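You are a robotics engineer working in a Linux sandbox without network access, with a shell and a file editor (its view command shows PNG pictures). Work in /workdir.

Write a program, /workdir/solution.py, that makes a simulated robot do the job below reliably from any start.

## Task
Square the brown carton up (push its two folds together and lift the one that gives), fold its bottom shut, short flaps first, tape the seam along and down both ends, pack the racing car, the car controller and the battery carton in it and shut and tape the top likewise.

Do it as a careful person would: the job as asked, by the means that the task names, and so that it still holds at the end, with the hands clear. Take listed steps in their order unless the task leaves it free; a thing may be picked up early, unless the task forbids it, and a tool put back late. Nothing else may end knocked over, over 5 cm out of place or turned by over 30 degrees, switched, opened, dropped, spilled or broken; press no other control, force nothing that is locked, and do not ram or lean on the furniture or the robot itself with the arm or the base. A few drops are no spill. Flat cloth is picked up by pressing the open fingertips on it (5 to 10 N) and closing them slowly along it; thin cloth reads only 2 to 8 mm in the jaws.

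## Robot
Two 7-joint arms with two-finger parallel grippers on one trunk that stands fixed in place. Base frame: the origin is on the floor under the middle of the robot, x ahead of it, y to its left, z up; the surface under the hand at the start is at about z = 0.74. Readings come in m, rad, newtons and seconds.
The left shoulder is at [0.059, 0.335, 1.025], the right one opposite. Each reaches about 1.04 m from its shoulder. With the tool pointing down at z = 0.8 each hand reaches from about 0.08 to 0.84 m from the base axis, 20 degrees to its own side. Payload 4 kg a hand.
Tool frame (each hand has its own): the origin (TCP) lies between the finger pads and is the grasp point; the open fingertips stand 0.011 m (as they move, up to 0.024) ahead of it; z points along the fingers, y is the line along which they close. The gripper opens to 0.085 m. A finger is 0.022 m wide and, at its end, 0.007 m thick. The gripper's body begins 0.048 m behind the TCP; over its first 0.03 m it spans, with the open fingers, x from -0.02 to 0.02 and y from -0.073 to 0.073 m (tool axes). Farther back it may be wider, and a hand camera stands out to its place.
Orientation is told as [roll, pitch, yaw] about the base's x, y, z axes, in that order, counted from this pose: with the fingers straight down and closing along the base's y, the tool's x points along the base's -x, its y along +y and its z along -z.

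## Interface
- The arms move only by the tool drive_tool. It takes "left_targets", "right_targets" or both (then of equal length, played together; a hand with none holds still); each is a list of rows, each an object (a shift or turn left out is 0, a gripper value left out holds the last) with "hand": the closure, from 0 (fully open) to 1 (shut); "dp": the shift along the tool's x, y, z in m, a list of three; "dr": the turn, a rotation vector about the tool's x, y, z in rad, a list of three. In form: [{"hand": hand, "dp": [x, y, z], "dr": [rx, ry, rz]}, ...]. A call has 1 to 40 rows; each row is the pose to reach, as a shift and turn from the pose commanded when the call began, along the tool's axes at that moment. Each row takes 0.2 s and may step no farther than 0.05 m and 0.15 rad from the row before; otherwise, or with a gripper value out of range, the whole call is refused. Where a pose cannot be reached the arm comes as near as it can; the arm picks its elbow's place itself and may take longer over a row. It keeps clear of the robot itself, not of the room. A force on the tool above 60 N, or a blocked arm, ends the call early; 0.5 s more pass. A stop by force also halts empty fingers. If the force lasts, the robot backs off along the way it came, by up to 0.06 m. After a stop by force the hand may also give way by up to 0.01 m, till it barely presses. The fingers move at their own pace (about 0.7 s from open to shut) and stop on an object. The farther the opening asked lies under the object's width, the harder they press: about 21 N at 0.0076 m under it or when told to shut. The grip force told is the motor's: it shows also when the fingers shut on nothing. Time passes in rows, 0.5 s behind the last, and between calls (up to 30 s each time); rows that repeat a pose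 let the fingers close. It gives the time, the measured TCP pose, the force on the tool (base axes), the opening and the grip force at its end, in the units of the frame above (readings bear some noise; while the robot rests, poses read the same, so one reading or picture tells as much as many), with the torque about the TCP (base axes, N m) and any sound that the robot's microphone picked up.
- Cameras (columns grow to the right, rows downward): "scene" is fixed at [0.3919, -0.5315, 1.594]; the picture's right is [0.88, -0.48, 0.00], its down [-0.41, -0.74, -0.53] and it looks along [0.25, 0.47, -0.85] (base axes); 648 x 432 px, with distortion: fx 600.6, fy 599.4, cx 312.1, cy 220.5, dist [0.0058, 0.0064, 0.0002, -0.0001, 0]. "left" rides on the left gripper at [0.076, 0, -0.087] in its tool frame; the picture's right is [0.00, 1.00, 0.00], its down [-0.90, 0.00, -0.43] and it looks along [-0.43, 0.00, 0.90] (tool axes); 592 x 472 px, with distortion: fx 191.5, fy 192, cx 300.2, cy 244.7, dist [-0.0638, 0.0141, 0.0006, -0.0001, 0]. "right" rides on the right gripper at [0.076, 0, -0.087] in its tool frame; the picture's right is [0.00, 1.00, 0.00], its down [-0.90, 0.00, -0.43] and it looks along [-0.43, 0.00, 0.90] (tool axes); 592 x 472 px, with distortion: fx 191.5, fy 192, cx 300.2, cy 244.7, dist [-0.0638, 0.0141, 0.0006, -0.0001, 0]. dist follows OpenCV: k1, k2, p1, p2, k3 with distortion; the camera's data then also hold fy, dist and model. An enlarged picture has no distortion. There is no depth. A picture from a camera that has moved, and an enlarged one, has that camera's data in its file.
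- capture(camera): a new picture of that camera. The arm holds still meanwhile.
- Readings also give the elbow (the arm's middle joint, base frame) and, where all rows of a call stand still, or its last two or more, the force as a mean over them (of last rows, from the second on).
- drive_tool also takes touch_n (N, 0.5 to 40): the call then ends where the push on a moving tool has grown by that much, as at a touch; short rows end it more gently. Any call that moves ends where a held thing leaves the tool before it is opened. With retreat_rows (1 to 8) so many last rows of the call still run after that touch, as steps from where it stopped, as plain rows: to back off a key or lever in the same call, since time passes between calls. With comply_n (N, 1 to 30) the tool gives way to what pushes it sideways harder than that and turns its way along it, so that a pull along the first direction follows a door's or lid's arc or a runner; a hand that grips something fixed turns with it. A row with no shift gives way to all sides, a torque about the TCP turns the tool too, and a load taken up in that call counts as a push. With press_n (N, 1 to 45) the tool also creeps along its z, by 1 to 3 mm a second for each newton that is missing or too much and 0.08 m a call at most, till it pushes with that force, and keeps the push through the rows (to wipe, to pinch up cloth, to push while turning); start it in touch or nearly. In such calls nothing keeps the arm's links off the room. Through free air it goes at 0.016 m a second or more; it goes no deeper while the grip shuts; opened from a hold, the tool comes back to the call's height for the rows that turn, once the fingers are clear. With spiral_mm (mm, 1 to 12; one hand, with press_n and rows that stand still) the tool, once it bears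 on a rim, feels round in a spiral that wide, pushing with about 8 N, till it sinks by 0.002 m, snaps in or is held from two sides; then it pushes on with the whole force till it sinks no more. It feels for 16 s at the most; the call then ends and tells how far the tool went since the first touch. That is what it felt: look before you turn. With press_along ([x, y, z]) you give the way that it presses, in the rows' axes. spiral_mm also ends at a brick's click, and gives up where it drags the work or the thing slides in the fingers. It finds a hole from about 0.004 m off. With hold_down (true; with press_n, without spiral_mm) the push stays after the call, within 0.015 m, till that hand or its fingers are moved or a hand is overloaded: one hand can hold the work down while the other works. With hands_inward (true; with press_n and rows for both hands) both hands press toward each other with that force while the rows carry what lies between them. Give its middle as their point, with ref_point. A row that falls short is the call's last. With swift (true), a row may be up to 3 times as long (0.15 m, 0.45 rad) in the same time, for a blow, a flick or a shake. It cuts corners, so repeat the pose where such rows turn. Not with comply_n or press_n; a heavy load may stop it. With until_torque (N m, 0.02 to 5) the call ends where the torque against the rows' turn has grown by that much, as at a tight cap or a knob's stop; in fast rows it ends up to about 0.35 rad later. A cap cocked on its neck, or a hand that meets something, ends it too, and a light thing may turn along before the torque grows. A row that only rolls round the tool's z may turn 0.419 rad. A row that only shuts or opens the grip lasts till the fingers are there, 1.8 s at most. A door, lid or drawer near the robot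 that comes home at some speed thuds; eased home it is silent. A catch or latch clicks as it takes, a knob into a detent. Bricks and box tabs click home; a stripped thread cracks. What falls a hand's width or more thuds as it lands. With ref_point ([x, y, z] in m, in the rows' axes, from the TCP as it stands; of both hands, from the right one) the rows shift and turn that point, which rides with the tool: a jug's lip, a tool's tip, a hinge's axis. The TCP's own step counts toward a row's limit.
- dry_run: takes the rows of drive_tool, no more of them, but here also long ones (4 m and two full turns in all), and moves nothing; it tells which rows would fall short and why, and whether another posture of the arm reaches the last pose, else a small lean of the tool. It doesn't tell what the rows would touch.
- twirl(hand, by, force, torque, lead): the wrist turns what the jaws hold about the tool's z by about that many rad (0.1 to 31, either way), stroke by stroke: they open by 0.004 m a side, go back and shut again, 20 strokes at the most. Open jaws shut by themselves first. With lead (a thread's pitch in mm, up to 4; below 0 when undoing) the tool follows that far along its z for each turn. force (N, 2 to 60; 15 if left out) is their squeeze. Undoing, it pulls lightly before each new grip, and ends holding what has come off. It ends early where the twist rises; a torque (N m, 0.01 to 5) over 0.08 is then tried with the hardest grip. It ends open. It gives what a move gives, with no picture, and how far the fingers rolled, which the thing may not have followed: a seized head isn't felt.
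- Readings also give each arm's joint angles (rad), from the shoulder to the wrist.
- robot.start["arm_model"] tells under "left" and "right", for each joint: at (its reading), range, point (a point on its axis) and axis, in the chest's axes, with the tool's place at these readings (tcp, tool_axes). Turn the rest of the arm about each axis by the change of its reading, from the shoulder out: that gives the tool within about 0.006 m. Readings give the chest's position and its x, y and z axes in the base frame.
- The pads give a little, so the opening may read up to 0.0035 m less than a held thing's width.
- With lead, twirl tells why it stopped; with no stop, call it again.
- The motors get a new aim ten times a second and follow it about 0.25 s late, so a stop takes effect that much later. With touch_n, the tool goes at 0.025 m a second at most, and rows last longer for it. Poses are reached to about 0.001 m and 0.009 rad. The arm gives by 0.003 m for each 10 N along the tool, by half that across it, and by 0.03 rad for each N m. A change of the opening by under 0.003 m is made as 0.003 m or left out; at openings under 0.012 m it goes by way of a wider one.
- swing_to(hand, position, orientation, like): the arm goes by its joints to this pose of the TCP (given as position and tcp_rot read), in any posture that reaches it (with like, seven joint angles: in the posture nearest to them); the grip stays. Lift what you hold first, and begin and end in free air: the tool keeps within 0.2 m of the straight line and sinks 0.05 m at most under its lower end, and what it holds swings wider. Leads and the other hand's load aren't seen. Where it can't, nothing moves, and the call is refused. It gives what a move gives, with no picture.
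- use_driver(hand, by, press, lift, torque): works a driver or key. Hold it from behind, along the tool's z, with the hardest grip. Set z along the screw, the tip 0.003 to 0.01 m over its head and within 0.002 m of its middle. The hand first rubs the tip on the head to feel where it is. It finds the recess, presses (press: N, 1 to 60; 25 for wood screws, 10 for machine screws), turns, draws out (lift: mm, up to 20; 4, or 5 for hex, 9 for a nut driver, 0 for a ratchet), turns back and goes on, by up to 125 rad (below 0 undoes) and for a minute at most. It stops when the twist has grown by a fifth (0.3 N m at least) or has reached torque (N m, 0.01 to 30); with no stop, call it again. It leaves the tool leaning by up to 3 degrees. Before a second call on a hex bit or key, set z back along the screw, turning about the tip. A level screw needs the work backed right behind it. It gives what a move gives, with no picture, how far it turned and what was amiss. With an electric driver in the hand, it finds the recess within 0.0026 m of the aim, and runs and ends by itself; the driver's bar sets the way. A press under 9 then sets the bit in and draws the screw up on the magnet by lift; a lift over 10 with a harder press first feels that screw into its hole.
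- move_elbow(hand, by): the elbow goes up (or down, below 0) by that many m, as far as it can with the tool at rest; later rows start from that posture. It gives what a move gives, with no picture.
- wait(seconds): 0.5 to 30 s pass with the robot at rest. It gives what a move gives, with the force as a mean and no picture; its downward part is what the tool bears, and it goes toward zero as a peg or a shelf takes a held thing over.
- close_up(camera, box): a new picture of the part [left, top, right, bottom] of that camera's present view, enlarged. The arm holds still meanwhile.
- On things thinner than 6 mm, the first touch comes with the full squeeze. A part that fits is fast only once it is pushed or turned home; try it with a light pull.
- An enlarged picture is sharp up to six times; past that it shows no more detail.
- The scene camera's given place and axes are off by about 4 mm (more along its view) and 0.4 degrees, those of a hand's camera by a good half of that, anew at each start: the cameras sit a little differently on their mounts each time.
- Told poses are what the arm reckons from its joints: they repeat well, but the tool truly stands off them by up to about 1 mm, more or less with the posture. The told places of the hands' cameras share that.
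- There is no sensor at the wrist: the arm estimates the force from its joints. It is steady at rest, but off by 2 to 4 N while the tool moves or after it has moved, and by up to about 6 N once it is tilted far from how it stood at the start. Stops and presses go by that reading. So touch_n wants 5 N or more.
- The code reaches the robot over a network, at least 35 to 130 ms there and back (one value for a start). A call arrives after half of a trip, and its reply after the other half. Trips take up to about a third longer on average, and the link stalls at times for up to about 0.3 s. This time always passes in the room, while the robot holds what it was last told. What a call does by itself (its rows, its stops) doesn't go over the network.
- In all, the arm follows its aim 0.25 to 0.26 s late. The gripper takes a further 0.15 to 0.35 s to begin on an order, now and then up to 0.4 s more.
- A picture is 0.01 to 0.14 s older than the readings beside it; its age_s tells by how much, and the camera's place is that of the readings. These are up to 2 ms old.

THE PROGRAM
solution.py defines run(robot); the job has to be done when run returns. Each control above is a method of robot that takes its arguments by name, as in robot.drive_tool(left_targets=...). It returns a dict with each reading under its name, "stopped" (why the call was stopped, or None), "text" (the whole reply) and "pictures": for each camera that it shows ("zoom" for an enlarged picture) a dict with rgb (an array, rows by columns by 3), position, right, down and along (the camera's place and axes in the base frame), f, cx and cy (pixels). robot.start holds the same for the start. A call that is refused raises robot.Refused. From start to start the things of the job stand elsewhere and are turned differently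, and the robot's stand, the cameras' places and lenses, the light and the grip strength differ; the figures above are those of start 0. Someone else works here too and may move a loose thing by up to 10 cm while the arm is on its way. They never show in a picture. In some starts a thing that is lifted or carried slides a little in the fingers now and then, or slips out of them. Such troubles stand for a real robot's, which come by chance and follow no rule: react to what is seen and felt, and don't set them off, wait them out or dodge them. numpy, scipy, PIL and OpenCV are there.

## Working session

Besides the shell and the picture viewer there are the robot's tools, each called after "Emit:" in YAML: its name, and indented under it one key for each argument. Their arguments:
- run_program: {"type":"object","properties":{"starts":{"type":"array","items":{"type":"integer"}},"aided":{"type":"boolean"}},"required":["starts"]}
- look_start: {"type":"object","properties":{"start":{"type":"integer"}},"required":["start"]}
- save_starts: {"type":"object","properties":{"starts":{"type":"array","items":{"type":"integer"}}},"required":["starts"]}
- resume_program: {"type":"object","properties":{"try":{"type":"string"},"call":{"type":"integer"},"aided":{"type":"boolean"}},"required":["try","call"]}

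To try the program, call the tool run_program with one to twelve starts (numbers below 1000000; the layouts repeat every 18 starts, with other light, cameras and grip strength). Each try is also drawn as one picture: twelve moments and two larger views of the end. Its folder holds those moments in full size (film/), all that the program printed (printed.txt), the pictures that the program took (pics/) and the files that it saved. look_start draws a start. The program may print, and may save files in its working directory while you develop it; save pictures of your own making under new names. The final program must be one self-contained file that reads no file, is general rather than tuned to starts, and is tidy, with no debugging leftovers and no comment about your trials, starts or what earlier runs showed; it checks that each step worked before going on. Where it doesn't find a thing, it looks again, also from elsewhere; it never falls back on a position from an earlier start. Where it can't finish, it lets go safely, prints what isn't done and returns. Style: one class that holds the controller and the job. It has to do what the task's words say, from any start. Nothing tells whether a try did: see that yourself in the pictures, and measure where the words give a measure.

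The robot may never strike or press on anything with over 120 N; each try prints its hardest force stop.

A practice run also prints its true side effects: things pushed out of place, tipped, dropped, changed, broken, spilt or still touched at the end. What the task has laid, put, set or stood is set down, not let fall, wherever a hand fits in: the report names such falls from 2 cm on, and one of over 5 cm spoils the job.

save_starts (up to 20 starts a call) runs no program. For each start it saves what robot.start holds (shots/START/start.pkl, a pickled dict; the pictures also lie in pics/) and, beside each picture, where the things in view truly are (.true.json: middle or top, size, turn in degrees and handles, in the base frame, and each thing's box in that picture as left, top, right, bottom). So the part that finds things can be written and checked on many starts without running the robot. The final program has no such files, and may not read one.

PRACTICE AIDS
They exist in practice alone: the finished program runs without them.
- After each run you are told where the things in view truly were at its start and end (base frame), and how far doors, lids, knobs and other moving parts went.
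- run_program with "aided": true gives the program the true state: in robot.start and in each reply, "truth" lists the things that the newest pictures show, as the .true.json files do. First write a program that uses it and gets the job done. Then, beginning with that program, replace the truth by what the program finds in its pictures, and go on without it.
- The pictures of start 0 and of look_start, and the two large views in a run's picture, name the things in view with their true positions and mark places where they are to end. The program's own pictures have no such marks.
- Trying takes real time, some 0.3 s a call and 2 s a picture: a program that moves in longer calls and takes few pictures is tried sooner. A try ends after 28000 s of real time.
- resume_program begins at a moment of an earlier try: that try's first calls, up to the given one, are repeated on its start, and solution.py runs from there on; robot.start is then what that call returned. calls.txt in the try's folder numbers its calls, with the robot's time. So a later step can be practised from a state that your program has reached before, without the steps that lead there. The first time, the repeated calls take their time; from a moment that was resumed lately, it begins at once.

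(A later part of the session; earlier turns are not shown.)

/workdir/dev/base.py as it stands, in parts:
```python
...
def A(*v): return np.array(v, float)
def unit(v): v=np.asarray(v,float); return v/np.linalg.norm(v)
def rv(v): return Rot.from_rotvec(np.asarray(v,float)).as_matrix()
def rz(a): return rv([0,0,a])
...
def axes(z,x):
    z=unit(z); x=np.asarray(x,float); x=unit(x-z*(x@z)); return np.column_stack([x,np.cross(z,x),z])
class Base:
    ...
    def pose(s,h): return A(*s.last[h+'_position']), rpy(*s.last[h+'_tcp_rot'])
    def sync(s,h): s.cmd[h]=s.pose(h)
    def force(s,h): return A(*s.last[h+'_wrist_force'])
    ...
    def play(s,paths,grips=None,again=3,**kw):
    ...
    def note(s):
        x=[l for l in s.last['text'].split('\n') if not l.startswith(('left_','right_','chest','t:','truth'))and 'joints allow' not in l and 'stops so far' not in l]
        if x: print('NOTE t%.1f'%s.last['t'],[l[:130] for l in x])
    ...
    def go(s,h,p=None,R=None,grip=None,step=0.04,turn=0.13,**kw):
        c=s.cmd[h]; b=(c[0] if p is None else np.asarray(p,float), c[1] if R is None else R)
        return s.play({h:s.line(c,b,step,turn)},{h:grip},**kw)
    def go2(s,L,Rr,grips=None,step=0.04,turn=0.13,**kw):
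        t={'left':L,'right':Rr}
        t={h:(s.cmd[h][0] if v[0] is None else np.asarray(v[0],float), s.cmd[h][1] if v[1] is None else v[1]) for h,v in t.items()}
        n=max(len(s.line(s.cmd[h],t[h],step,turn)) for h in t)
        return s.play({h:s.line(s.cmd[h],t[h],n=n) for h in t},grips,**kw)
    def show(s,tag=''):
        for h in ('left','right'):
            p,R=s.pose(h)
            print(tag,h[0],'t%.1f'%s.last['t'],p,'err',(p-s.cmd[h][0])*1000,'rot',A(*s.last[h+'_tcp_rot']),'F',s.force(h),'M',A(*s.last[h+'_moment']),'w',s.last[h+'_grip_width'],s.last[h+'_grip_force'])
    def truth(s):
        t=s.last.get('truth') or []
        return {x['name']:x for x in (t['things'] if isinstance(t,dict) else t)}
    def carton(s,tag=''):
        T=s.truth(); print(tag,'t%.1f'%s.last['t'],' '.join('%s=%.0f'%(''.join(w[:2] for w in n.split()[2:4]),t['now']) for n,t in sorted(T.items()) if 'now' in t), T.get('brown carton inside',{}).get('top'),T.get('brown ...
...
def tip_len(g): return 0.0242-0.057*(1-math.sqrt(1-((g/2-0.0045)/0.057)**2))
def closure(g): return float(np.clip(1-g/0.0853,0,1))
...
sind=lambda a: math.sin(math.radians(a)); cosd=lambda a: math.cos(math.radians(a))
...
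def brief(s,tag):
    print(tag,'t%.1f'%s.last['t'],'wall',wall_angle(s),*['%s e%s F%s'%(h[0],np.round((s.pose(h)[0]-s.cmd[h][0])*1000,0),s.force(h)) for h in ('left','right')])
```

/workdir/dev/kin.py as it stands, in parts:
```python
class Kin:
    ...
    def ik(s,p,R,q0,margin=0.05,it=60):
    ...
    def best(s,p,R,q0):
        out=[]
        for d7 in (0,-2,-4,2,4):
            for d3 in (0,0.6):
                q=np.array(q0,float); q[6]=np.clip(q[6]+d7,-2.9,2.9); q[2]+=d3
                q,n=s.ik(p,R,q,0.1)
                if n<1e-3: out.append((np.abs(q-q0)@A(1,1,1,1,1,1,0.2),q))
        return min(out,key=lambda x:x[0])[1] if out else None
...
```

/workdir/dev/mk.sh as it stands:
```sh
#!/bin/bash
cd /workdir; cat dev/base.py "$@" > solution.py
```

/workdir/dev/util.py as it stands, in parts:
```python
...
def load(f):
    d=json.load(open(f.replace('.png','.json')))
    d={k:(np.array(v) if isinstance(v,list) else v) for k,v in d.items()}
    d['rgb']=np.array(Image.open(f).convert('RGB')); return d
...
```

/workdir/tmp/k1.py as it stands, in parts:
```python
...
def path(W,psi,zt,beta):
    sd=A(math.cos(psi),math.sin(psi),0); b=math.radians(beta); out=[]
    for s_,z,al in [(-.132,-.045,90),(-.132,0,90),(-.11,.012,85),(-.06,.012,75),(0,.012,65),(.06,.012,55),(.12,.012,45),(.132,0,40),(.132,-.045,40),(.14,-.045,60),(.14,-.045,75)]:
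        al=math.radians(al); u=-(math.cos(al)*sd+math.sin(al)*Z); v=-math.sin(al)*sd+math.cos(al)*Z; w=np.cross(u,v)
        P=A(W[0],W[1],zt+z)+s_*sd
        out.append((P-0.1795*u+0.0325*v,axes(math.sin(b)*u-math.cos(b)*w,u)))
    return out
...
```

Emit:
resume_program:
  try: "006_start13"
  call: 7
  aided: true

```text
start 13: the program ran to its end; ended at 69 s after 34 calls; force stops 1, the hardest at 66 N; side effects: none; picture: runs/018_start13/film.png
truly, at the start (base frame, m): brown carton middle [0.652, -0.14, 0.742], turned -82.0 degrees; racing car middle [0.596, 0.073, 0.758], turned 126.0 degrees; brown carton inside top [0.608, -0.146, 0.828], turned -82.0 degrees; car controller middle [0.718, 0.102, 0.756], turned 115.0 degrees; battery carton middle [0.861, 0.111, 0.766], turned 143.0 degrees; brown carton back bottom flap middle [0.584, -0.321, 0.752], turned to 0.0 degrees (shut 90.0, open 0.0); brown carton front bottom flap middle [0.559, -0.153, 0.742], turned to 0.0 degrees (shut 90.0, open 0.0); brown carton left bottom flap middle [0.558, -0.118, 0.749], turned to 0.0 degrees (shut 90.0, open 0.0); brown carton right bottom flap middle [0.593, -0.356, 0.745], turned to -0.0 degrees (shut 90.0, open 0.0); brown carton back wall middle [0.677, -0.308, 0.752], turned to 178.0 degrees (shut 90.0, open 0.0); brown carton left wall middle [0.647, -0.105, 0.749], turned to 2.0 degrees (shut 90.0, open 0.0); brown carton right wall middle [0.682, -0.343, 0.745], turned to 2.0 degrees (shut 90.0, open 0.0); spoiler middle [0.665, 0.255, 0.771], turned -90.0 degrees; lamp bar middle [0.62, 0.328, 0.76], turned -90.0 degrees; brown carton back top flap middle [0.77, -0.294, 0.752], turned to 0.0 degrees (shut 90.0, open 0.0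); brown carton left top flap middle [0.736, -0.092, 0.749], turned to 0.0 degrees (shut 90.0, open 0.0)
truly, at the end (base frame, m): brown carton middle [0.515, -0.064, 0.742], turned -97.0 degrees; racing car middle [0.597, 0.111, 0.758], turned 139.0 degrees; car controller middle [0.718, 0.102, 0.756], turned 115.0 degrees; battery carton middle [0.861, 0.111, 0.766], turned 143.0 degrees; brown carton back wall middle [0.512, -0.088, 0.914], turned to 98.1 degrees (shut 90.0, open 0.0); brown carton back bottom flap middle [0.419, -0.076, 0.914], turned to 0.0 degrees (shut 90.0, open 0.0); brown carton back top flap middle [0.605, -0.1, 0.914], turned to 0.0 degrees (shut 90.0, open 0.0); brown carton right wall middle [0.497, -0.197, 0.828], turned to 81.9 degrees (shut 90.0, open 0.0); brown carton right bottom flap middle [0.408, -0.185, 0.827], turned to -0.0 degrees (shut 90.0, open 0.0); brown carton right top flap middle [0.587, -0.209, 0.827], turned to -0.0 degrees (shut 90.0, open 0.0); spoiler middle [0.665, 0.255, 0.771], turned -90.0 degrees; lamp bar middle [0.62, 0.328, 0.76], turned -90.0 degrees; brown carton left wall middle [0.529, 0.045, 0.828], turned to 81.9 degrees (shut 90.0, open 0.0); brown carton left bottom flap middle [0.44, 0.056, 0.828], turned to 0.0 degrees (shut 90.0, open 0.0); brown carton left top flap middle [0.618, 0.032, 0.828], turned to 1.2 degrees (shut 90.0, open 0.0); bumper middle [0.62, 0.392, 0.762], turned -90.0 degrees
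truly, parts that move: brown carton back bottom flap turns from 90 (shut) to 0 (open) degrees: 0 at the start, 0 to 0 on the way, 0 at the end; brown carton front bottom flap turns from 90 (shut) to 0 (open) degrees: 0 at the start, 0 to 0.1 on the way, 0.1 at the end; brown carton left bottom flap turns from 90 (shut) to 0 (open) degrees: 0 at the start, 0 to 0 on the way, 0 at the end; brown carton right bottom flap turns from 90 (shut) to 0 (open) degrees: -0 at the start, -0 to -0 on the way, -0 at the end; brown carton back wall turns from 90 (shut) to 0 (open) degrees: 178 at the start, 45 to 178 on the way, 98.1 at the end; brown carton left wall turns from 90 (shut) to 0 (open) degrees: 2 at the start, 2 to 135 on the way, 81.9 at the end; brown carton right wall turns from 90 (shut) to 0 (open) degrees: 2 at the start, 2 to 135 on the way, 81.9 at the end; brown carton back top flap turns from 90 (shut) to 0 (open) degrees: 0 at the start, 0 to 0 on the way, 0 at the end
e tool; the commanded pose is now the measured one']
th20 t25.7 wall 19.6 l e[ 2.  9. -0.] F[ 3.6 13.1  2.1] r e[ 1. -6.  1.] F[ -1.1 -10.4   1.7]
th60 t29.5 wall 63.599999999999994 l e[ 1.  1. -0.] F[ 2.4  2.9 -1.2] r e[ 1. -0.  1.] F[ 0.3 -2.   4.1]
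th75 t31.3 wall 79.0 l e[-0. -2. -0.] F[ 2.  -0.8 -0.5] r e[1. 0. 1.] F[-0.5 -1.5  1.9]
th90 t33.1 wall 92.4 l e[ 1. -1. -1.] F[ 0.8 -1.2  0.2] r e[0. 1. 0.] F[-0.3 -0.9  2.4]
th80 t34.6 wall 82.5 l e[-0. -1. -0.] F[1.5 0.  0.1] r e[-0.  1.  1.] F[-0.2  0.8 -0.2]
th70 t36.0 wall 73.4 l e[-0. -0. -0.] F[ 0.9  1.1 -0.3] r e[-0.  1.  0.] F[-0.3 -1.6  2. ]
th60 t37.3 wall 63.3 l e[-0. -1. -0.] F[ 0.6  0.5 -2.4] r e[0. 0. 0.] F[ 0.3 -1.2  3.8]
th50 t38.7 wall 52.9 l e[ 0. -1. -0.] F[ 0.7  3.3 -0.9] r e[ 1. -0.  1.] F[-1.1 -2.8  2.9]
th40 t40.1 wall 42.5 l e[-0. -0. -0.] F[ 1.9  3.1 -1.6] r e[ 0. -0.  1.] F[-0.7 -3.   3.2]
th30 t41.5 wall 31.8 l e[-0. -1.  0.] F[ 1.3  3.1 -1. ] r e[-0. -0.  0.] F[ 0.3 -1.6  2.5]
th70 t45.3 wall 73.5 l e[-0. -1. -0.] F[ 0.4 -2.3 -1.2] r e[1. 1. 0.] F[-0.5 -0.8  2.8]
th90 t47.5 wall 92.3 l e[-0. -1. -1.] F[-0.3 -2.8 -1.8] r e[-0.  1.  1.] F[-0.1  0.1  0.5]
press t48.3 wall 92.7 l e[-0. -1. -1.] F[ 0.2 -3.1 -2.1] r e[1. 1. 8.] F[-3.2  0.8 13.2]
away t51.5 wall 90.1 l e[-0. -1. -1.] F[ 0.5 -0.3 -0.7] r e[1. 1. 4.] F[-2.5  0.1  8.1]
th110 t53.7 wall 110.0 l e[-1. -0. -1.] F[ 0.7 -0.2 -1. ] r e[1. 2. 3.] F[-0.1  0.8  5.2]
th130 t55.9 wall 130.7 l e[-1. -0. -1.] F[ 0.7 -0.3 -0.6] r e[1. 2. 2.] F[-0.3  0.4  3.2]
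NOTE t58.4 ['stopped in row 8 (right hand): the force on the tool passed its limit at 66 N (the readings are from after the stop); the commande']
th150 t58.4 wall 135.0 l e[-1. -1. -1.] F[ 0.8 -0.4 -0.6] r e[0. 0. 0.] F[-0.2 -1.1  6.2]
lift t60.1 wall 128.6 l e[-0. -0. -1.] F[ 0.8 -0.4 -0.7] r e[-1. -1. -0.] F[-0.3  1.3  0.2]
lift t61.7 wall 123.2 l e[-0. -0. -1.] F[ 0.8 -0.3 -0.8] r e[-0. -1. -0.] F[0.4 0.4 0.2]
lift t63.3 wall 116.5 l e[-0. -0. -1.] F[ 0.9 -0.4 -0.7] r e[-1. -1.  0.] F[ 0.9  1.6 -0.3]
lift t64.9 wall 99.0 l e[-0. -0. -1.] F[ 0.8 -0.3 -0.7] r e[-1. -0.  0.] F[ 0.1 -0.5  0.6]
lift t66.4 wall 82.3 l e[-0. -0. -1.] F[ 0.9 -0.3 -0.7] r e[-1. -0. -1.] F[-0.2  0.4 -1.7]
lift t68.0 wall 81.9 l e[-0. -0. -1.] F[ 0.9 -0.3 -0.6] r e[-0. -0. -0.] F[-1.1 -0.2  0.1]
free t69.3 wall 81.9 l e[-0. -1. -1.] F[ 1.3 -0.3 -0.8] r e[-1. -0.  0.] F[1.2 0.1 0.2]
 t69.3 babo=0 bato=0 bawa=98 lebo=0 leto=1 lewa=82 ribo=-0 rito=-0 riwa=82 [0.47, -0.059, 0.828] -97.0 [0.515, -0.064, 0.742]
```

```bash
cd /workdir
tail -5 runs/018_start13/calls.txt
cat >> dev/base.py <<'E'
def box_truth(s,cap=True):
    if cap:
        for cam in ('scene',):
            r=s.r.capture(camera=cam); s.last=dict(s.last,truth=r['truth'])
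    T=s.truth(); F=A(*T['brown carton']['centre']); g=lambda k:(A(*T['brown carton %s wall'%k]['centre']) if 'brown carton %s wall'%k in T else None)
    B,L,R=g('back'),g('left'),g('right')
    ax=[unit(t['axis']) for n,t in T.items() if n.endswith('wall')][0]
    if B is not None: C=(F+B)/2
    else: C=(L+R)/2
    d=unit(L-C) if L is not None else unit(C-R) if R is not None else unit(np.cross(ax,C-F))
    return C,d,unit(C-F),ax
def carry(s,C,moves,force=10):
    rows={}
    for h in ('left','right'):
        R=s.cmd[h][1]
        rows[h+'_targets']=[{'dp':(R.T@dp).tolist(),'dr':(R.T@w).tolist()} for dp,w in moves]
    pr,Rr=s.cmd['right']
    s.last=s.r.drive_tool(**rows,press_n=force,hands_inward=True,ref_point=(Rr.T@(C-pr)).tolist()); s.note()
    for h in ('left','right'): s.sync(h)
E
cat > dev/e7.py <<'E'
def run(robot):
    s=Base(robot)
    C,d,e,ax=box_truth(s); print(C,d,e,ax); d=unit(d*A(1,1,0))
    g=0.06; t=25
    def hand(sg,gap):
        R=axes(-sg*cosd(t)*d-sind(t)*Z,Z)
        return C+sg*(0.1235+gap)*d-tip_len(g)*R[:,2]-0.011*R[:,0],R
    up=lambda P,dz:(P[0]+dz*Z,P[1])
    s.go('right',s.cmd['right'][0]+0.06*Z)
    s.go2(up(hand(1,0.05),0.15),up(hand(-1,0.05),0.15),{'left':closure(g),'right':closure(g)})
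    s.go2(hand(1,0.02),hand(-1,0.02)); brief(s,'near'); print(s.last['left_joint angles'],s.last['right_joint angles'])
    s.go2(hand(1,0.0),hand(-1,0.0),step=0.005); brief(s,'touch')
    carry(s,C,[(0*Z,0*Z)]*6); s.show('press'); print(s.last['text'][-300:] if 0 else '')
    mv=[(0.09*k/6*Z,0*Z) for k in range(1,7)]+[(0.09*Z,d*math.pi/2*k/18) for k in range(1,19)]
    carry(s,C,mv); s.show('turned'); print(box_truth(s))
    C=C+0.09*Z
    carry(s,C,[(-0.043*k/6*Z,0*Z) for k in range(1,7)]); s.show('down'); print(box_truth(s,False))
    s.go2((s.cmd['left'][0]+0.03*d,None),(s.cmd['right'][0]-0.03*d,None),step=0.006); print(box_truth(s)); s.carton()
    print(s.last['left_joint angles'],s.last['right_joint angles'])
E
dev/mk.sh dev/kin.py dev/e7.py
```

```text
37 64.9 s drive_tool
38 66.4 s drive_tool
39 68.0 s drive_tool
40 69.3 s drive_tool
41 69.4 s capture
```

Emit:
resume_program:
  try: "018_start13"
  call: 33
  aided: true

```text
start 13: the program ran to its end; ended at 75 s after 11 calls; force stops 2, the hardest at 73 N; side effects: parcel back is still touched; picture: runs/019_start13/film.png
truly, at the start (base frame, m): brown carton middle [0.652, -0.14, 0.742], turned -82.0 degrees; racing car middle [0.596, 0.073, 0.758], turned 126.0 degrees; brown carton inside top [0.608, -0.146, 0.828], turned -82.0 degrees; car controller middle [0.718, 0.102, 0.756], turned 115.0 degrees; battery carton middle [0.861, 0.111, 0.766], turned 143.0 degrees; brown carton back bottom flap middle [0.584, -0.321, 0.752], turned to 0.0 degrees (shut 90.0, open 0.0); brown carton front bottom flap middle [0.559, -0.153, 0.742], turned to 0.0 degrees (shut 90.0, open 0.0); brown carton left bottom flap middle [0.558, -0.118, 0.749], turned to 0.0 degrees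 (shut 90.0, open 0.0); brown carton right bottom flap middle [0.593, -0.356, 0.745], turned to -0.0 degrees (shut 90.0, open 0.0); brown carton back wall middle [0.677, -0.308, 0.752], turned to 178.0 degrees (shut 90.0, open 0.0); brown carton left wall middle [0.647, -0.105, 0.749], turned to 2.0 degrees (shut 90.0, open 0.0); brown carton right wall middle [0.682, -0.343, 0.745], turned to 2.0 degrees (shut 90.0, open 0.0); spoiler middle [0.665, 0.255, 0.771], turned -90.0 degrees; lamp bar middle [0.62, 0.328, 0.76], turned -90.0 degrees; brown carton back top flap middle [0.77, -0.294, 0.752], turned to 0.0 degrees (shut 90.0, open 0.0); brown carton left top flap middle [0.736, -0.092, 0.749], turned to 0.0 degrees (shut 90.0, open 0.0)
truly, at the end (base frame, m): brown carton middle [0.506, -0.053, 0.742], turned -96.0 degrees; racing car middle [0.597, 0.112, 0.758], turned 139.0 degrees; car controller middle [0.718, 0.102, 0.756], turned 115.0 degrees; battery carton middle [0.861, 0.111, 0.766], turned 143.0 degrees; brown carton back wall middle [0.503, -0.089, 0.912], turned to 102.4 degrees (shut 90.0, open 0.0); brown carton right wall middle [0.492, -0.192, 0.827], turned to 77.6 degrees (shut 90.0, open 0.0); brown carton back top flap middle [0.597, -0.098, 0.911], turned to 0.0 degrees (shut 90.0, open 0.0); brown carton back bottom flap middle [0.41, -0.08, 0.913], turned to 0.0 degrees (shut 90.0, open 0.0); brown carton right top flap middle [0.582, -0.201, 0.826], turned to -0.0 degrees (shut 90.0, open 0.0); brown carton right bottom flap middle [0.403, -0.183, 0.827], turned to -0.0 degrees (shut 90.0, open 0.0); brown carton left wall middle [0.517, 0.05, 0.827], turned to 77.6 degrees (shut 90.0, open 0.0); brown carton left top flap middle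 [0.606, 0.04, 0.827], turned to 1.2 degrees (shut 90.0, open 0.0); brown carton left bottom flap middle [0.427, 0.059, 0.828], turned to 0.0 degrees (shut 90.0, open 0.0); spoiler middle [0.665, 0.255, 0.771], turned -90.0 degrees; lamp bar middle [0.62, 0.328, 0.76], turned -90.0 degrees; brown carton front top flap middle [0.599, -0.062, 0.742], turned to 1.0 degrees (shut 90.0, open 0.0)
truly, parts that move: brown carton back bottom flap turns from 90 (shut) to 0 (open) degrees: 0 at the start, 0 to 0 on the way, 0 at the end; brown carton front bottom flap turns from 90 (shut) to 0 (open) degrees: 0 at the start, 0 to 0.3 on the way, 0.3 at the end; brown carton left bottom flap turns from 90 (shut) to 0 (open) degrees: 0 at the start, 0 to 0 on the way, 0 at the end; brown carton right bottom flap turns from 90 (shut) to 0 (open) degrees: -0 at the start, -0 to -0 on the way, -0 at the end; brown carton back wall turns from 90 (shut) to 0 (open) degrees: 178 at the start, 45 to 178 on the way, 102.4 at the end; brown carton left wall turns from 90 (shut) to 0 (open) degrees: 2 at the start, 2 to 135 on the way, 77.6 at the end; brown carton right wall turns from 90 (shut) to 0 (open) degrees: 2 at the start, 2 to 135 on the way, 77.6 at the end; brown carton back top flap turns from 90 (shut) to 0 (open) degrees: 0 at the start, 0 to 0 on the way, 0 at the end
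 as far as the arm can: row 20 (row 20: joint 6, 7 at its end (1 is at the shoulder); short by 0']
NOTE t66.7 ['left hand out of reach, approached as far as the arm can: row 1 (row 1: joint 6, 7 at its end (1 is at the shoulder); short by 0.0']
near t66.7 wall 79.9 l e[0. 0. 0.] F[ 0.9 -1.5 -1.6] r e[0. 0. 0.] F[ 2.8 -0.8 16.9]
[0.171, 1.016, 0.775, 1.292, -1.251, 2.054, -3.06] [-1.018, 1.07, -1.292, 2.033, 0.066, 0.386, 1.197]
NOTE t68.5 ['left hand out of reach, approached as far as the arm can: row 3 (row 3: joint 6, 7 at its end (1 is at the shoulder); short by 0.0']
touch t68.5 wall 73.2 l e[0. 0. 0.] F[ 1.1 -0.6 -0.3] r e[0. 0. 0.] F[-0.1 -3.7 24.7]
press l t70.3 [0.539  0.1736 0.9394] err [0. 0. 0.] rot [-0.801  0.815  0.275] F [ 0.4  0.4 -1.2] M [-0.25  0.12 -0.12] w 0.06 0.0
press r t70.3 [ 0.5029 -0.1598  0.9284] err [0. 0. 0.] rot [-0.265  0.997 -2.129] F [ 0.8 -3.9 29.1] M [0.   0.1  0.16] w 0.0653 7.6

NOTE t71.5 ['left hand out of reach, approached as far as the arm can: row 1 (row 1: joint 6, 7 at its end (1 is at the shoulder); short by 0.0', 'stopped in row 2 (right hand): the held thing left the tool; the commanded pose is now the measured one']
turned l t71.5 [0.5373 0.173  0.9435] err [0. 0. 0.] rot [-0.806  0.806  0.272] F [ 0.8  0.4 -2.1] M [-0.25  0.09 -0.29] w 0.06 0.1
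turned r t71.5 [ 0.5007 -0.1539  0.933 ] err [0. 0. 0.] rot [-0.251  0.986 -2.124] F [-1.1  0.9  1.6] M [ 0.1  -0.25 -0.23] w 0.0629 0.3
(array([ 0.505, -0.065,  0.828]), array([ 0.0987,  0.9951, -0.    ]), array([-0.0115, -0.1382,  0.9903]), array([-0.995 ,  0.0995,  0.0099]))
NOTE t73.2 ['stopped in row 6 (right hand): the force on the tool passed its limit at 73 N (the readings are from after the stop); the commande']
down l t73.2 [0.5355 0.1572 0.9149] err [0. 0. 0.] rot [-0.805  0.806  0.274] F [ 0.3 -1.1 -2.6] M [-0.4   0.04 -0.23] w 0.06 0.1
down r t73.2 [ 0.5063 -0.1349  0.9319] err [0. 0. 0.] rot [-0.267  1.019 -2.121] F [1.3 3.4 4.9] M [-0.31 -0.29 -0.06] w 0.0641 1.4
(array([ 0.5055, -0.057 ,  0.8285]), array([0.0946, 0.9955, 0.0041]), array([-0.0058, -0.0462,  0.9989]), array([-0.995 ,  0.0995,  0.    ]))
(array([ 0.5045, -0.071 ,  0.827 ]), array([0.1028, 0.9947, 0.    ]), array([-0.0173, -0.2071,  0.9782]), array([-0.995 ,  0.0995,  0.0099]))
 t75.3 babo=0 bato=0 bawa=102 frto=1 lebo=0 leto=1 lewa=78 ribo=-0 rito=-0 riwa=78 None None [0.506, -0.053, 0.742]
[0.133, 1.025, 0.649, 1.353, -1.21, 1.923, -3.046] [-0.99, 1.124, -1.297, 2.018, 0.089, 0.4, 1.21]
```

```bash
cd /workdir; ls runs | tail -3; cat >> dev/kin.py <<'E'
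def kins(s):
    if not hasattr(s,'kin'):
        st=s.r.start; s.kin={k:Kin(st['arm_model'][k],A(*st['chest position']),st['chest axes']) for k in ('left','right')}
    return s.kin
def arc(a,b,n,extra=0):
    """poses from a to b: tool z by the shortest way, the roll about it by the short way plus extra turns"""
    w=np.cross(a[1][:,2],b[1][:,2]); sw=math.atan2(np.linalg.norm(w),a[1][:,2]@b[1][:,2]); w=w/max(np.linalg.norm(w),1e-9)*sw
    M=(rv(w)@a[1]).T@b[1]; roll=math.atan2(M[1,0],M[0,0]); roll-=extra*2*math.pi*np.sign(roll or 1)
    if n is None: return max(1,math.ceil(np.linalg.norm(b[0]-a[0])/0.04),math.ceil(math.hypot(sw,roll)/0.135))
    return [(a[0]+(b[0]-a[0])*k/n,rv(w*k/n)@a[1]@rz(roll*k/n)) for k in range(1,n+1)]
def travel(s,goals,grips=None,**kw):
    K=kins(s); pick={}
    for h,b in goals.items():
        a=s.cmd[h]; b=(a[0] if b[0] is None else np.asarray(b[0],float),a[1] if b[1] is None else b[1]); best=None
        for extra in (0,1):
            n=arc(a,b,None,extra); q=A(*s.last[h+'_joint angles']); bad=0
            for p,R in arc(a,b,max(2,n//3),extra):
                q,e=K[h].ik(p,R,q,0.03,25); bad=max(bad,e)
            cost=bad*100+max(0,abs(q[6])-2.6)+0.02*extra
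            if best is None or cost<best[0]: best=(cost,b,extra,n,bad)
            if cost<0.03: break
        if best[4]>0.003: print('travel',h,'short by',best[4])
        pick[h]=best
    n=max(v[3] for v in pick.values())
    return s.play({h:arc(s.cmd[h],v[1],n,v[2]) for h,v in pick.items()},grips,**kw)
E
python3 - <<'E'
s=open('/workdir/dev/e7.py').read()
s=s.replace("s.go2(up(hand(1,0.05),0.15),up(hand(-1,0.05),0.15),{'left':closure(g),'right':closure(g)})","travel(s,{'left':up(hand(1,0.05),0.17),'right':up(hand(-1,0.05),0.17)},{'left':closure(g),'right':closure(g)})")
open('/workdir/dev/e7.py','w').write(s)
E
dev/mk.sh dev/kin.py dev/e7.py
```

```text
017_start13
018_start13
019_start13
```

Emit:
resume_program:
  try: "018_start13"
  call: 41
  aided: true

```text
start 13: the program ran to its end; ended at 88 s after 12 calls; force stops 0; side effects: none; picture: runs/020_start13/film.png
truly, at the start (base frame, m): brown carton middle [0.652, -0.14, 0.742], turned -82.0 degrees; racing car middle [0.596, 0.073, 0.758], turned 126.0 degrees; brown carton inside top [0.608, -0.146, 0.828], turned -82.0 degrees; car controller middle [0.718, 0.102, 0.756], turned 115.0 degrees; battery carton middle [0.861, 0.111, 0.766], turned 143.0 degrees; brown carton back bottom flap middle [0.584, -0.321, 0.752], turned to 0.0 degrees (shut 90.0, open 0.0); brown carton front bottom flap middle [0.559, -0.153, 0.742], turned to 0.0 degrees (shut 90.0, open 0.0); brown carton left bottom flap middle [0.558, -0.118, 0.749], turned to 0.0 degrees (shut 90.0, open 0.0); brown carton right bottom flap middle [0.593, -0.356, 0.745], turned to -0.0 degrees (shut 90.0, open 0.0); brown carton back wall middle [0.677, -0.308, 0.752], turned to 178.0 degrees (shut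 90.0, open 0.0); brown carton left wall middle [0.647, -0.105, 0.749], turned to 2.0 degrees (shut 90.0, open 0.0); brown carton right wall middle [0.682, -0.343, 0.745], turned to 2.0 degrees (shut 90.0, open 0.0); spoiler middle [0.665, 0.255, 0.771], turned -90.0 degrees; lamp bar middle [0.62, 0.328, 0.76], turned -90.0 degrees; brown carton back top flap middle [0.77, -0.294, 0.752], turned to 0.0 degrees (shut 90.0, open 0.0); brown carton left top flap middle [0.736, -0.092, 0.749], turned to 0.0 degrees (shut 90.0, open 0.0)
truly, at the end (base frame, m): brown carton middle [0.514, -0.057, 0.742], turned -97.0 degrees; racing car middle [0.597, 0.111, 0.758], turned 139.0 degrees; car controller middle [0.718, 0.102, 0.756], turned 115.0 degrees; battery carton middle [0.861, 0.111, 0.766], turned 143.0 degrees; brown carton left wall middle [0.528, 0.051, 0.828], turned to 81.8 degrees (shut 90.0, open 0.0); brown carton right wall middle [0.497, -0.19, 0.828], turned to 81.8 degrees (shut 90.0, open 0.0); brown carton left top flap middle [0.617, 0.039, 0.828], turned to 1.1 degrees (shut 90.0, open 0.0); brown carton right top flap middle [0.586, -0.202, 0.827], turned to -0.0 degrees (shut 90.0, open 0.0); brown carton left bottom flap middle [0.439, 0.063, 0.828], turned to -0.0 degrees (shut 90.0, open 0.0); brown carton right bottom flap middle [0.408, -0.179, 0.827], turned to 0.0 degrees (shut 90.0, open 0.0); brown carton back wall middle [0.511, -0.081, 0.914], turned to 98.2 degrees (shut 90.0, open 0.0); brown carton back top flap middle [0.604, -0.093, 0.914], turned to 0.2 degrees (shut 90.0, open 0.0); brown carton back bottom flap middle [0.418, -0.069, 0.914], turned to 0.1 degrees (shut 90.0, open 0.0); brown carton front top flap middle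 [0.607, -0.069, 0.742], turned to 0.5 degrees (shut 90.0, open 0.0); spoiler middle [0.665, 0.255, 0.771], turned -90.0 degrees; brown carton front bottom flap middle [0.421, -0.045, 0.742], turned to 0.2 degrees (shut 90.0, open 0.0)
truly, parts that move: brown carton back bottom flap turns from 90 (shut) to 0 (open) degrees: 0 at the start, 0 to 0.1 on the way, 0.1 at the end; brown carton front bottom flap turns from 90 (shut) to 0 (open) degrees: 0 at the start, 0 to 0.2 on the way, 0.2 at the end; brown carton left bottom flap turns from 90 (shut) to 0 (open) degrees: 0 at the start, 0 to 0 on the way, -0 at the end; brown carton right bottom flap turns from 90 (shut) to 0 (open) degrees: -0 at the start, -0 to -0 on the way, 0 at the end; brown carton back wall turns from 90 (shut) to 0 (open) degrees: 178 at the start, 45 to 178 on the way, 98.2 at the end; brown carton left wall turns from 90 (shut) to 0 (open) degrees: 2 at the start, 2 to 135 on the way, 81.8 at the end; brown carton right wall turns from 90 (shut) to 0 (open) degrees: 2 at the start, 2 to 135 on the way, 81.8 at the end; brown carton back top flap turns from 90 (shut) to 0 (open) degrees: 0 at the start, 0 to 0.2 on the way, 0.2 at the end
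[ 0.5135 -0.076   0.828 ] [ 0.1271  0.9919 -0.    ] [-0.0173 -0.1382  0.9903] [-0.9915  0.1302  0.    ]
near t77.5 wall 81.9 l e[-0. -0. -0.] F[ 0.1 -1.   0.7] r e[ 0.  0. -1.] F[0.3 1.6 0.6]
[-0.515, 1.248, -0.791, 1.587, -0.499, 0.817, 2.19] [-0.836, 1.114, -0.6, 1.852, -0.735, 0.846, 2.524]
touch t78.9 wall 81.8 l e[0. 1. 0.] F[-0.7  2.6 -0.5] r e[ 0. -1. -1.] F[-0.7  1.3 -0.6]
press l t81.1 [0.5342 0.0675 0.8255] err [0. 0. 0.] rot [-0.003  1.129  1.447] F [ 1.5 10.5  0.1] M [-0.31 -0.12 -0.25] w 0.0612 2.2
press r t81.1 [ 0.4963 -0.2195  0.8245] err [0. 0. 0.] rot [ 0.011  1.133 -1.695] F [-1.  -7.5  2.4] M [-0.45 -0.12  0.09] w 0.0609 3.0

NOTE t83.1 ['stopped in row 8 (right hand): the held thing left the tool; the commanded pose is now the measured one']
turned l t83.1 [0.5355 0.0687 0.9107] err [0. 0. 0.] rot [0.007 1.131 1.465] F [ 0.1 -0.4 -1.7] M [-0.38 -0.12 -0.2 ] w 0.0592 0.1
turned r t83.1 [ 0.4969 -0.2196  0.9107] err [0. 0. 0.] rot [-0.004  1.131 -1.705] F [-0.5  1.4 -1.2] M [-0.23 -0.21 -0.15] w 0.0597 0.2
(array([ 0.514 , -0.067 ,  0.8315]), array([ 0.123 ,  0.992 , -0.0287]), array([-0.0115, -0.0921,  0.9957]), array([-0.9927,  0.1203,  0.    ]))
down l t85.5 [0.5374 0.0659 0.8713] err [0. 0. 0.] rot [-0.009  1.135  1.458] F [2.1 8.  5.7] M [-0.49 -0.02 -0.04] w 0.0612 3.1
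down r t85.5 [ 0.4998 -0.2191  0.8692] err [0. 0. 0.] rot [ 0.012  1.129 -1.7  ] F [ 0.1 -7.5  5.2] M [-0.38 -0.22  0.1 ] w 0.0621 3.2
(array([ 0.5135, -0.07  ,  0.828 ]), array([ 0.1271,  0.9919, -0.    ]), array([-0.0173, -0.1382,  0.9903]), array([-0.9915,  0.1302,  0.    ]))
NOTE t86.6 ['stopped in row 4 (left hand): the held thing left the tool; the commanded pose is now the measured one']
(array([ 0.5125, -0.069 ,  0.828 ]), array([ 0.1281,  0.9918, -0.    ]), array([-0.0173, -0.1382,  0.9903]), array([-0.9915,  0.1302,  0.    ]))
 t87.6 babo=0 bato=0 bawa=98 frto=0 lebo=-0 leto=1 lewa=82 ribo=0 rito=-0 riwa=82 [0.47, -0.052, 0.828] -97.0 [0.514, -0.057, 0.742]
[-0.546, 1.157, -0.82, 1.604, -0.517, 0.843, 2.129] [-0.88, 1.016, -0.646, 1.866, -0.721, 0.885, 2.443]
```

View /workdir/runs/020_start13/film.png

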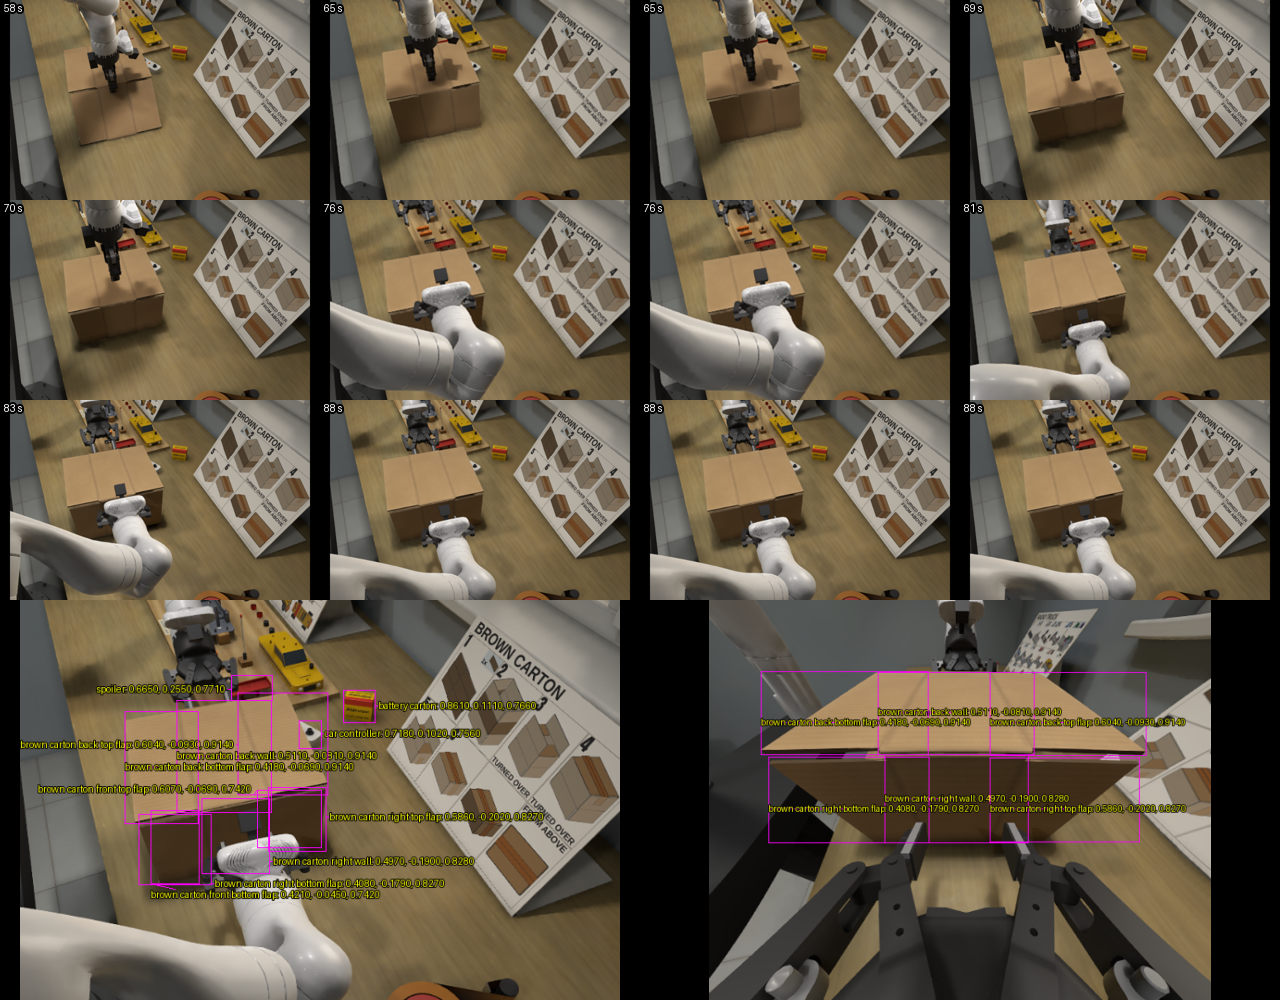

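```bash
cd /workdir; cat > dev/e7.py <<'E'
def run(robot):
    s=Base(robot)
    C,d,e,ax=box_truth(s); d=unit(d*A(1,1,0))
    g=0.06; t=25
    def hand(sg,gap,lift=0,ang=0):
        R=axes(-sg*cosd(t)*d-sind(t)*Z,Z)
        p=C+sg*(0.1235+gap)*d-tip_len(g)*R[:,2]-0.011*R[:,0]*-1
        Q=rv(d*math.radians(ang))
        return C+Q@(p-C)+lift*Z,Q@R
    def log(tag):
        b=box_truth(s,False); print(tag,'t%.1f'%s.last['t'],b[0],b[3],*['%s e%s F%s w%.4f'%(h[0],np.round((s.pose(h)[0]-s.cmd[h][0])*1000,0),s.force(h),s.last[h+'_grip_width']) for h in ('left','right')])
    s.go('right',s.cmd['right'][0]+0.06*Z)
    travel(s,{'left':hand(1,0.05,0.17),'right':hand(-1,0.05,0.17)},{'left':closure(g),'right':closure(g)})
    s.go2(hand(1,0.02),hand(-1,0.02)); log('near')
    for gap in (0,-0.004,-0.008,-0.011):
        s.go2(hand(1,gap),hand(-1,gap),step=0.005); log('gap%g'%gap)
    for l in (0.005,0.015,0.04,0.09):
        s.go2(hand(1,gap,l),hand(-1,gap,l),step=0.01); log('lift%g'%l)
    for a0 in range(0,90,30):
        s.play({'left':[hand(1,gap,l,a0+k*5) for k in range(1,7)],'right':[hand(-1,gap,l,a0+k*5) for k in range(1,7)]}); log('turn%d'%(a0+30))
    s.go2(hand(1,gap,0.047,90),hand(-1,gap,0.047,90),step=0.008); log('down')
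    s.go2(hand(1,0.03,0.047,90),hand(-1,0.03,0.047,90),step=0.006); print(box_truth(s)); s.carton()
    print(s.last['left_joint angles'],s.last['right_joint angles'])
E
dev/mk.sh dev/kin.py dev/e7.py
```

```text
(no output)
```

Emit:
resume_program:
  try: "018_start13"
  call: 41
  aided: true

```text
start 13: the program crashed; ended at 70 s after 1 calls; force stops 0; side effects: none; picture: runs/021_start13/film.png
truly, at the start (base frame, m): brown carton middle [0.652, -0.14, 0.742], turned -82.0 degrees; racing car middle [0.596, 0.073, 0.758], turned 126.0 degrees; brown carton inside top [0.608, -0.146, 0.828], turned -82.0 degrees; car controller middle [0.718, 0.102, 0.756], turned 115.0 degrees; battery carton middle [0.861, 0.111, 0.766], turned 143.0 degrees; brown carton back bottom flap middle [0.584, -0.321, 0.752], turned to 0.0 degrees (shut 90.0, open 0.0); brown carton front bottom flap middle [0.559, -0.153, 0.742], turned to 0.0 degrees (shut 90.0, open 0.0); brown carton left bottom flap middle [0.558, -0.118, 0.749], turned to 0.0 degrees (shut 90.0, open 0.0); brown carton right bottom flap middle [0.593, -0.356, 0.745], turned to -0.0 degrees (shut 90.0, open 0.0); brown carton back wall middle [0.677, -0.308, 0.752], turned to 178.0 degrees (shut 90.0, open 0.0); brown carton left wall middle [0.647, -0.105, 0.749], turned to 2.0 degrees (shut 90.0, open 0.0); brown carton right wall middle [0.682, -0.343, 0.745], turned to 2.0 degrees (shut 90.0, open 0.0); spoiler middle [0.665, 0.255, 0.771], turned -90.0 degrees; lamp bar middle [0.62, 0.328, 0.76], turned -90.0 degrees; brown carton back top flap middle [0.77, -0.294, 0.752], turned to 0.0 degrees (shut 90.0, open 0.0); brown carton left top flap middle [0.736, -0.092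, 0.749], turned to 0.0 degrees (shut 90.0, open 0.0)
truly, at the end (base frame, m): racing car middle [0.597, 0.111, 0.758], turned 139.0 degrees; car controller middle [0.718, 0.102, 0.756], turned 115.0 degrees; battery carton middle [0.861, 0.111, 0.766], turned 143.0 degrees; brown carton back wall middle [0.512, -0.088, 0.914], turned to 98.1 degrees (shut 90.0, open 0.0); brown carton back bottom flap middle [0.419, -0.076, 0.914], turned to 0.0 degrees (shut 90.0, open 0.0); brown carton back top flap middle [0.605, -0.1, 0.914], turned to 0.0 degrees (shut 90.0, open 0.0); brown carton right wall middle [0.497, -0.197, 0.828], turned to 81.9 degrees (shut 90.0, open 0.0); brown carton right bottom flap middle [0.408, -0.185, 0.827], turned to -0.0 degrees (shut 90.0, open 0.0); brown carton right top flap middle [0.587, -0.209, 0.827], turned to -0.0 degrees (shut 90.0, open 0.0); spoiler middle [0.665, 0.255, 0.771], turned -90.0 degrees; lamp bar middle [0.62, 0.328, 0.76], turned -90.0 degrees; brown carton left wall middle [0.529, 0.045, 0.828], turned to 81.9 degrees (shut 90.0, open 0.0); brown carton left bottom flap middle [0.44, 0.056, 0.828], turned to 0.0 degrees (shut 90.0, open 0.0); brown carton left top flap middle [0.618, 0.032, 0.828], turned to 1.2 degrees (shut 90.0, open 0.0); bumper middle [0.62, 0.392, 0.762], turned -90.0 degrees; aerial tube middle [0.7, 0.385, 0.818], turned -90.0 degrees
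truly, parts that move: brown carton back bottom flap turns from 90 (shut) to 0 (open) degrees: 0 at the start, 0 to 0 on the way, 0 at the end; brown carton front bottom flap turns from 90 (shut) to 0 (open) degrees: 0 at the start, 0 to 0 on the way, 0 at the end; brown carton left bottom flap turns from 90 (shut) to 0 (open) degrees: 0 at the start, 0 to 0 on the way, 0 at the end; brown carton right bottom flap turns from 90 (shut) to 0 (open) degrees: -0 at the start, -0 to -0 on the way, -0 at the end; brown carton back wall turns from 90 (shut) to 0 (open) degrees: 178 at the start, 98.1 to 178 on the way, 98.1 at the end; brown carton left wall turns from 90 (shut) to 0 (open) degrees: 2 at the start, 2 to 81.9 on the way, 81.9 at the end; brown carton right wall turns from 90 (shut) to 0 (open) degrees: 2 at the start, 2 to 81.9 on the way, 81.9 at the end; brown carton back top flap turns from 90 (shut) to 0 (open) degrees: 0 at the start, 0 to 0 on the way, 0 at the end
Traceback (most recent call last):
  File "solution.py", line 191, in run
    C,d,e,ax=box_truth(s); d=unit(d*A(1,1,0))
             ~~~~~~~~~^^^
  File "solution.py", line 104, in box_truth
    T=s.truth(); F=A(*T['brown carton']['centre']); g=lambda k:(A(*T['brown carton %s wall'%k]['centre']) if 'brown carton %s wall'%k in T else None)
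                      ~^^^^^^^^^^^^^^^^
KeyError: 'brown carton'
```

```bash
cd /workdir; python3 - <<'E'
s=open('dev/base.py').read()
old=s[s.index("def box_truth"):s.index("def carry")]
new='''def box_truth(s,cap=True):
    if cap:
        r=s.r.capture(camera='scene'); s.last=dict(s.last,truth=r['truth'])
    T=s.truth(); out=[]
    for k in ('back','left','right'):
        t=T.get('brown carton %s wall'%k)
        if not t: continue
        a=unit(t['axis']); P=A(*t['pivot']); v=A(*t['centre'])-P; L=0.12 if k=='back' else 0.085
        v=rv(-a*0.00175/L*-1)@unit(v-a*(v@a)); th=180-t['now'] if k=='back' else t['now']
        if k=='back': d=v; e=np.cross(d,a); u=-cosd(th)*d+sind(th)*e; C=P+0.12*d-0.085*u
        else:
            u=v if k=='right' else -v; w=np.cross(a,u); d=-cosd(th)*u+sind(th)*w; e=sind(th)*u+cosd(th)*w
            C=P+0.12*d+0.085*u if k=='right' else P-0.12*d-0.085*u
        out.append(np.r_[C,d,e,a,th])
    if not out: return None
    m=np.mean(out,0); return m[:3],unit(m[3:6]),unit(m[6:9]),unit(m[9:12]),round(m[12],1)
'''
s=s.replace(old,new); open('dev/base.py','w').write(s)
s=open('dev/e7.py').read().replace("C,d,e,ax=box_truth(s);","C,d,e,ax,th=box_truth(s);"); open('dev/e7.py','w').write(s)
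import sys; sys.path.insert(0,'dev')
from base import *
import json,glob
class S:
    def truth(s): return {t['name']:t for t in T}
T0=json.load(open(glob.glob('shots/13/pics/*scene.true.json')[0]))['things']
for k in ('back','left','right'):
    T=[t for t in T0 if k+' wall' in t['name']]; print(k,box_truth(S(),False))
E
dev/mk.sh dev/kin.py dev/e7.py
```

```text
back (array([ 0.6633, -0.2234,  0.7475]), array([-0.1498,  0.9887,  0.0022]), array([ 0.0003, -0.0022,  1.    ]), array([-0.9887, -0.1498,  0.    ]), np.float64(2.0))
left (array([ 0.6642, -0.2236,  0.7469]), array([-0.1498,  0.9887,  0.0025]), array([ 0.0004, -0.0025,  1.    ]), array([-0.9887, -0.1498,  0.    ]), np.float64(2.0))
right (array([ 0.6647, -0.2233,  0.7457]), array([-0.1498,  0.9887, -0.009 ]), array([-0.0013,  0.0089,  1.    ]), array([-0.9887, -0.1498,  0.    ]), np.float64(2.0))
```

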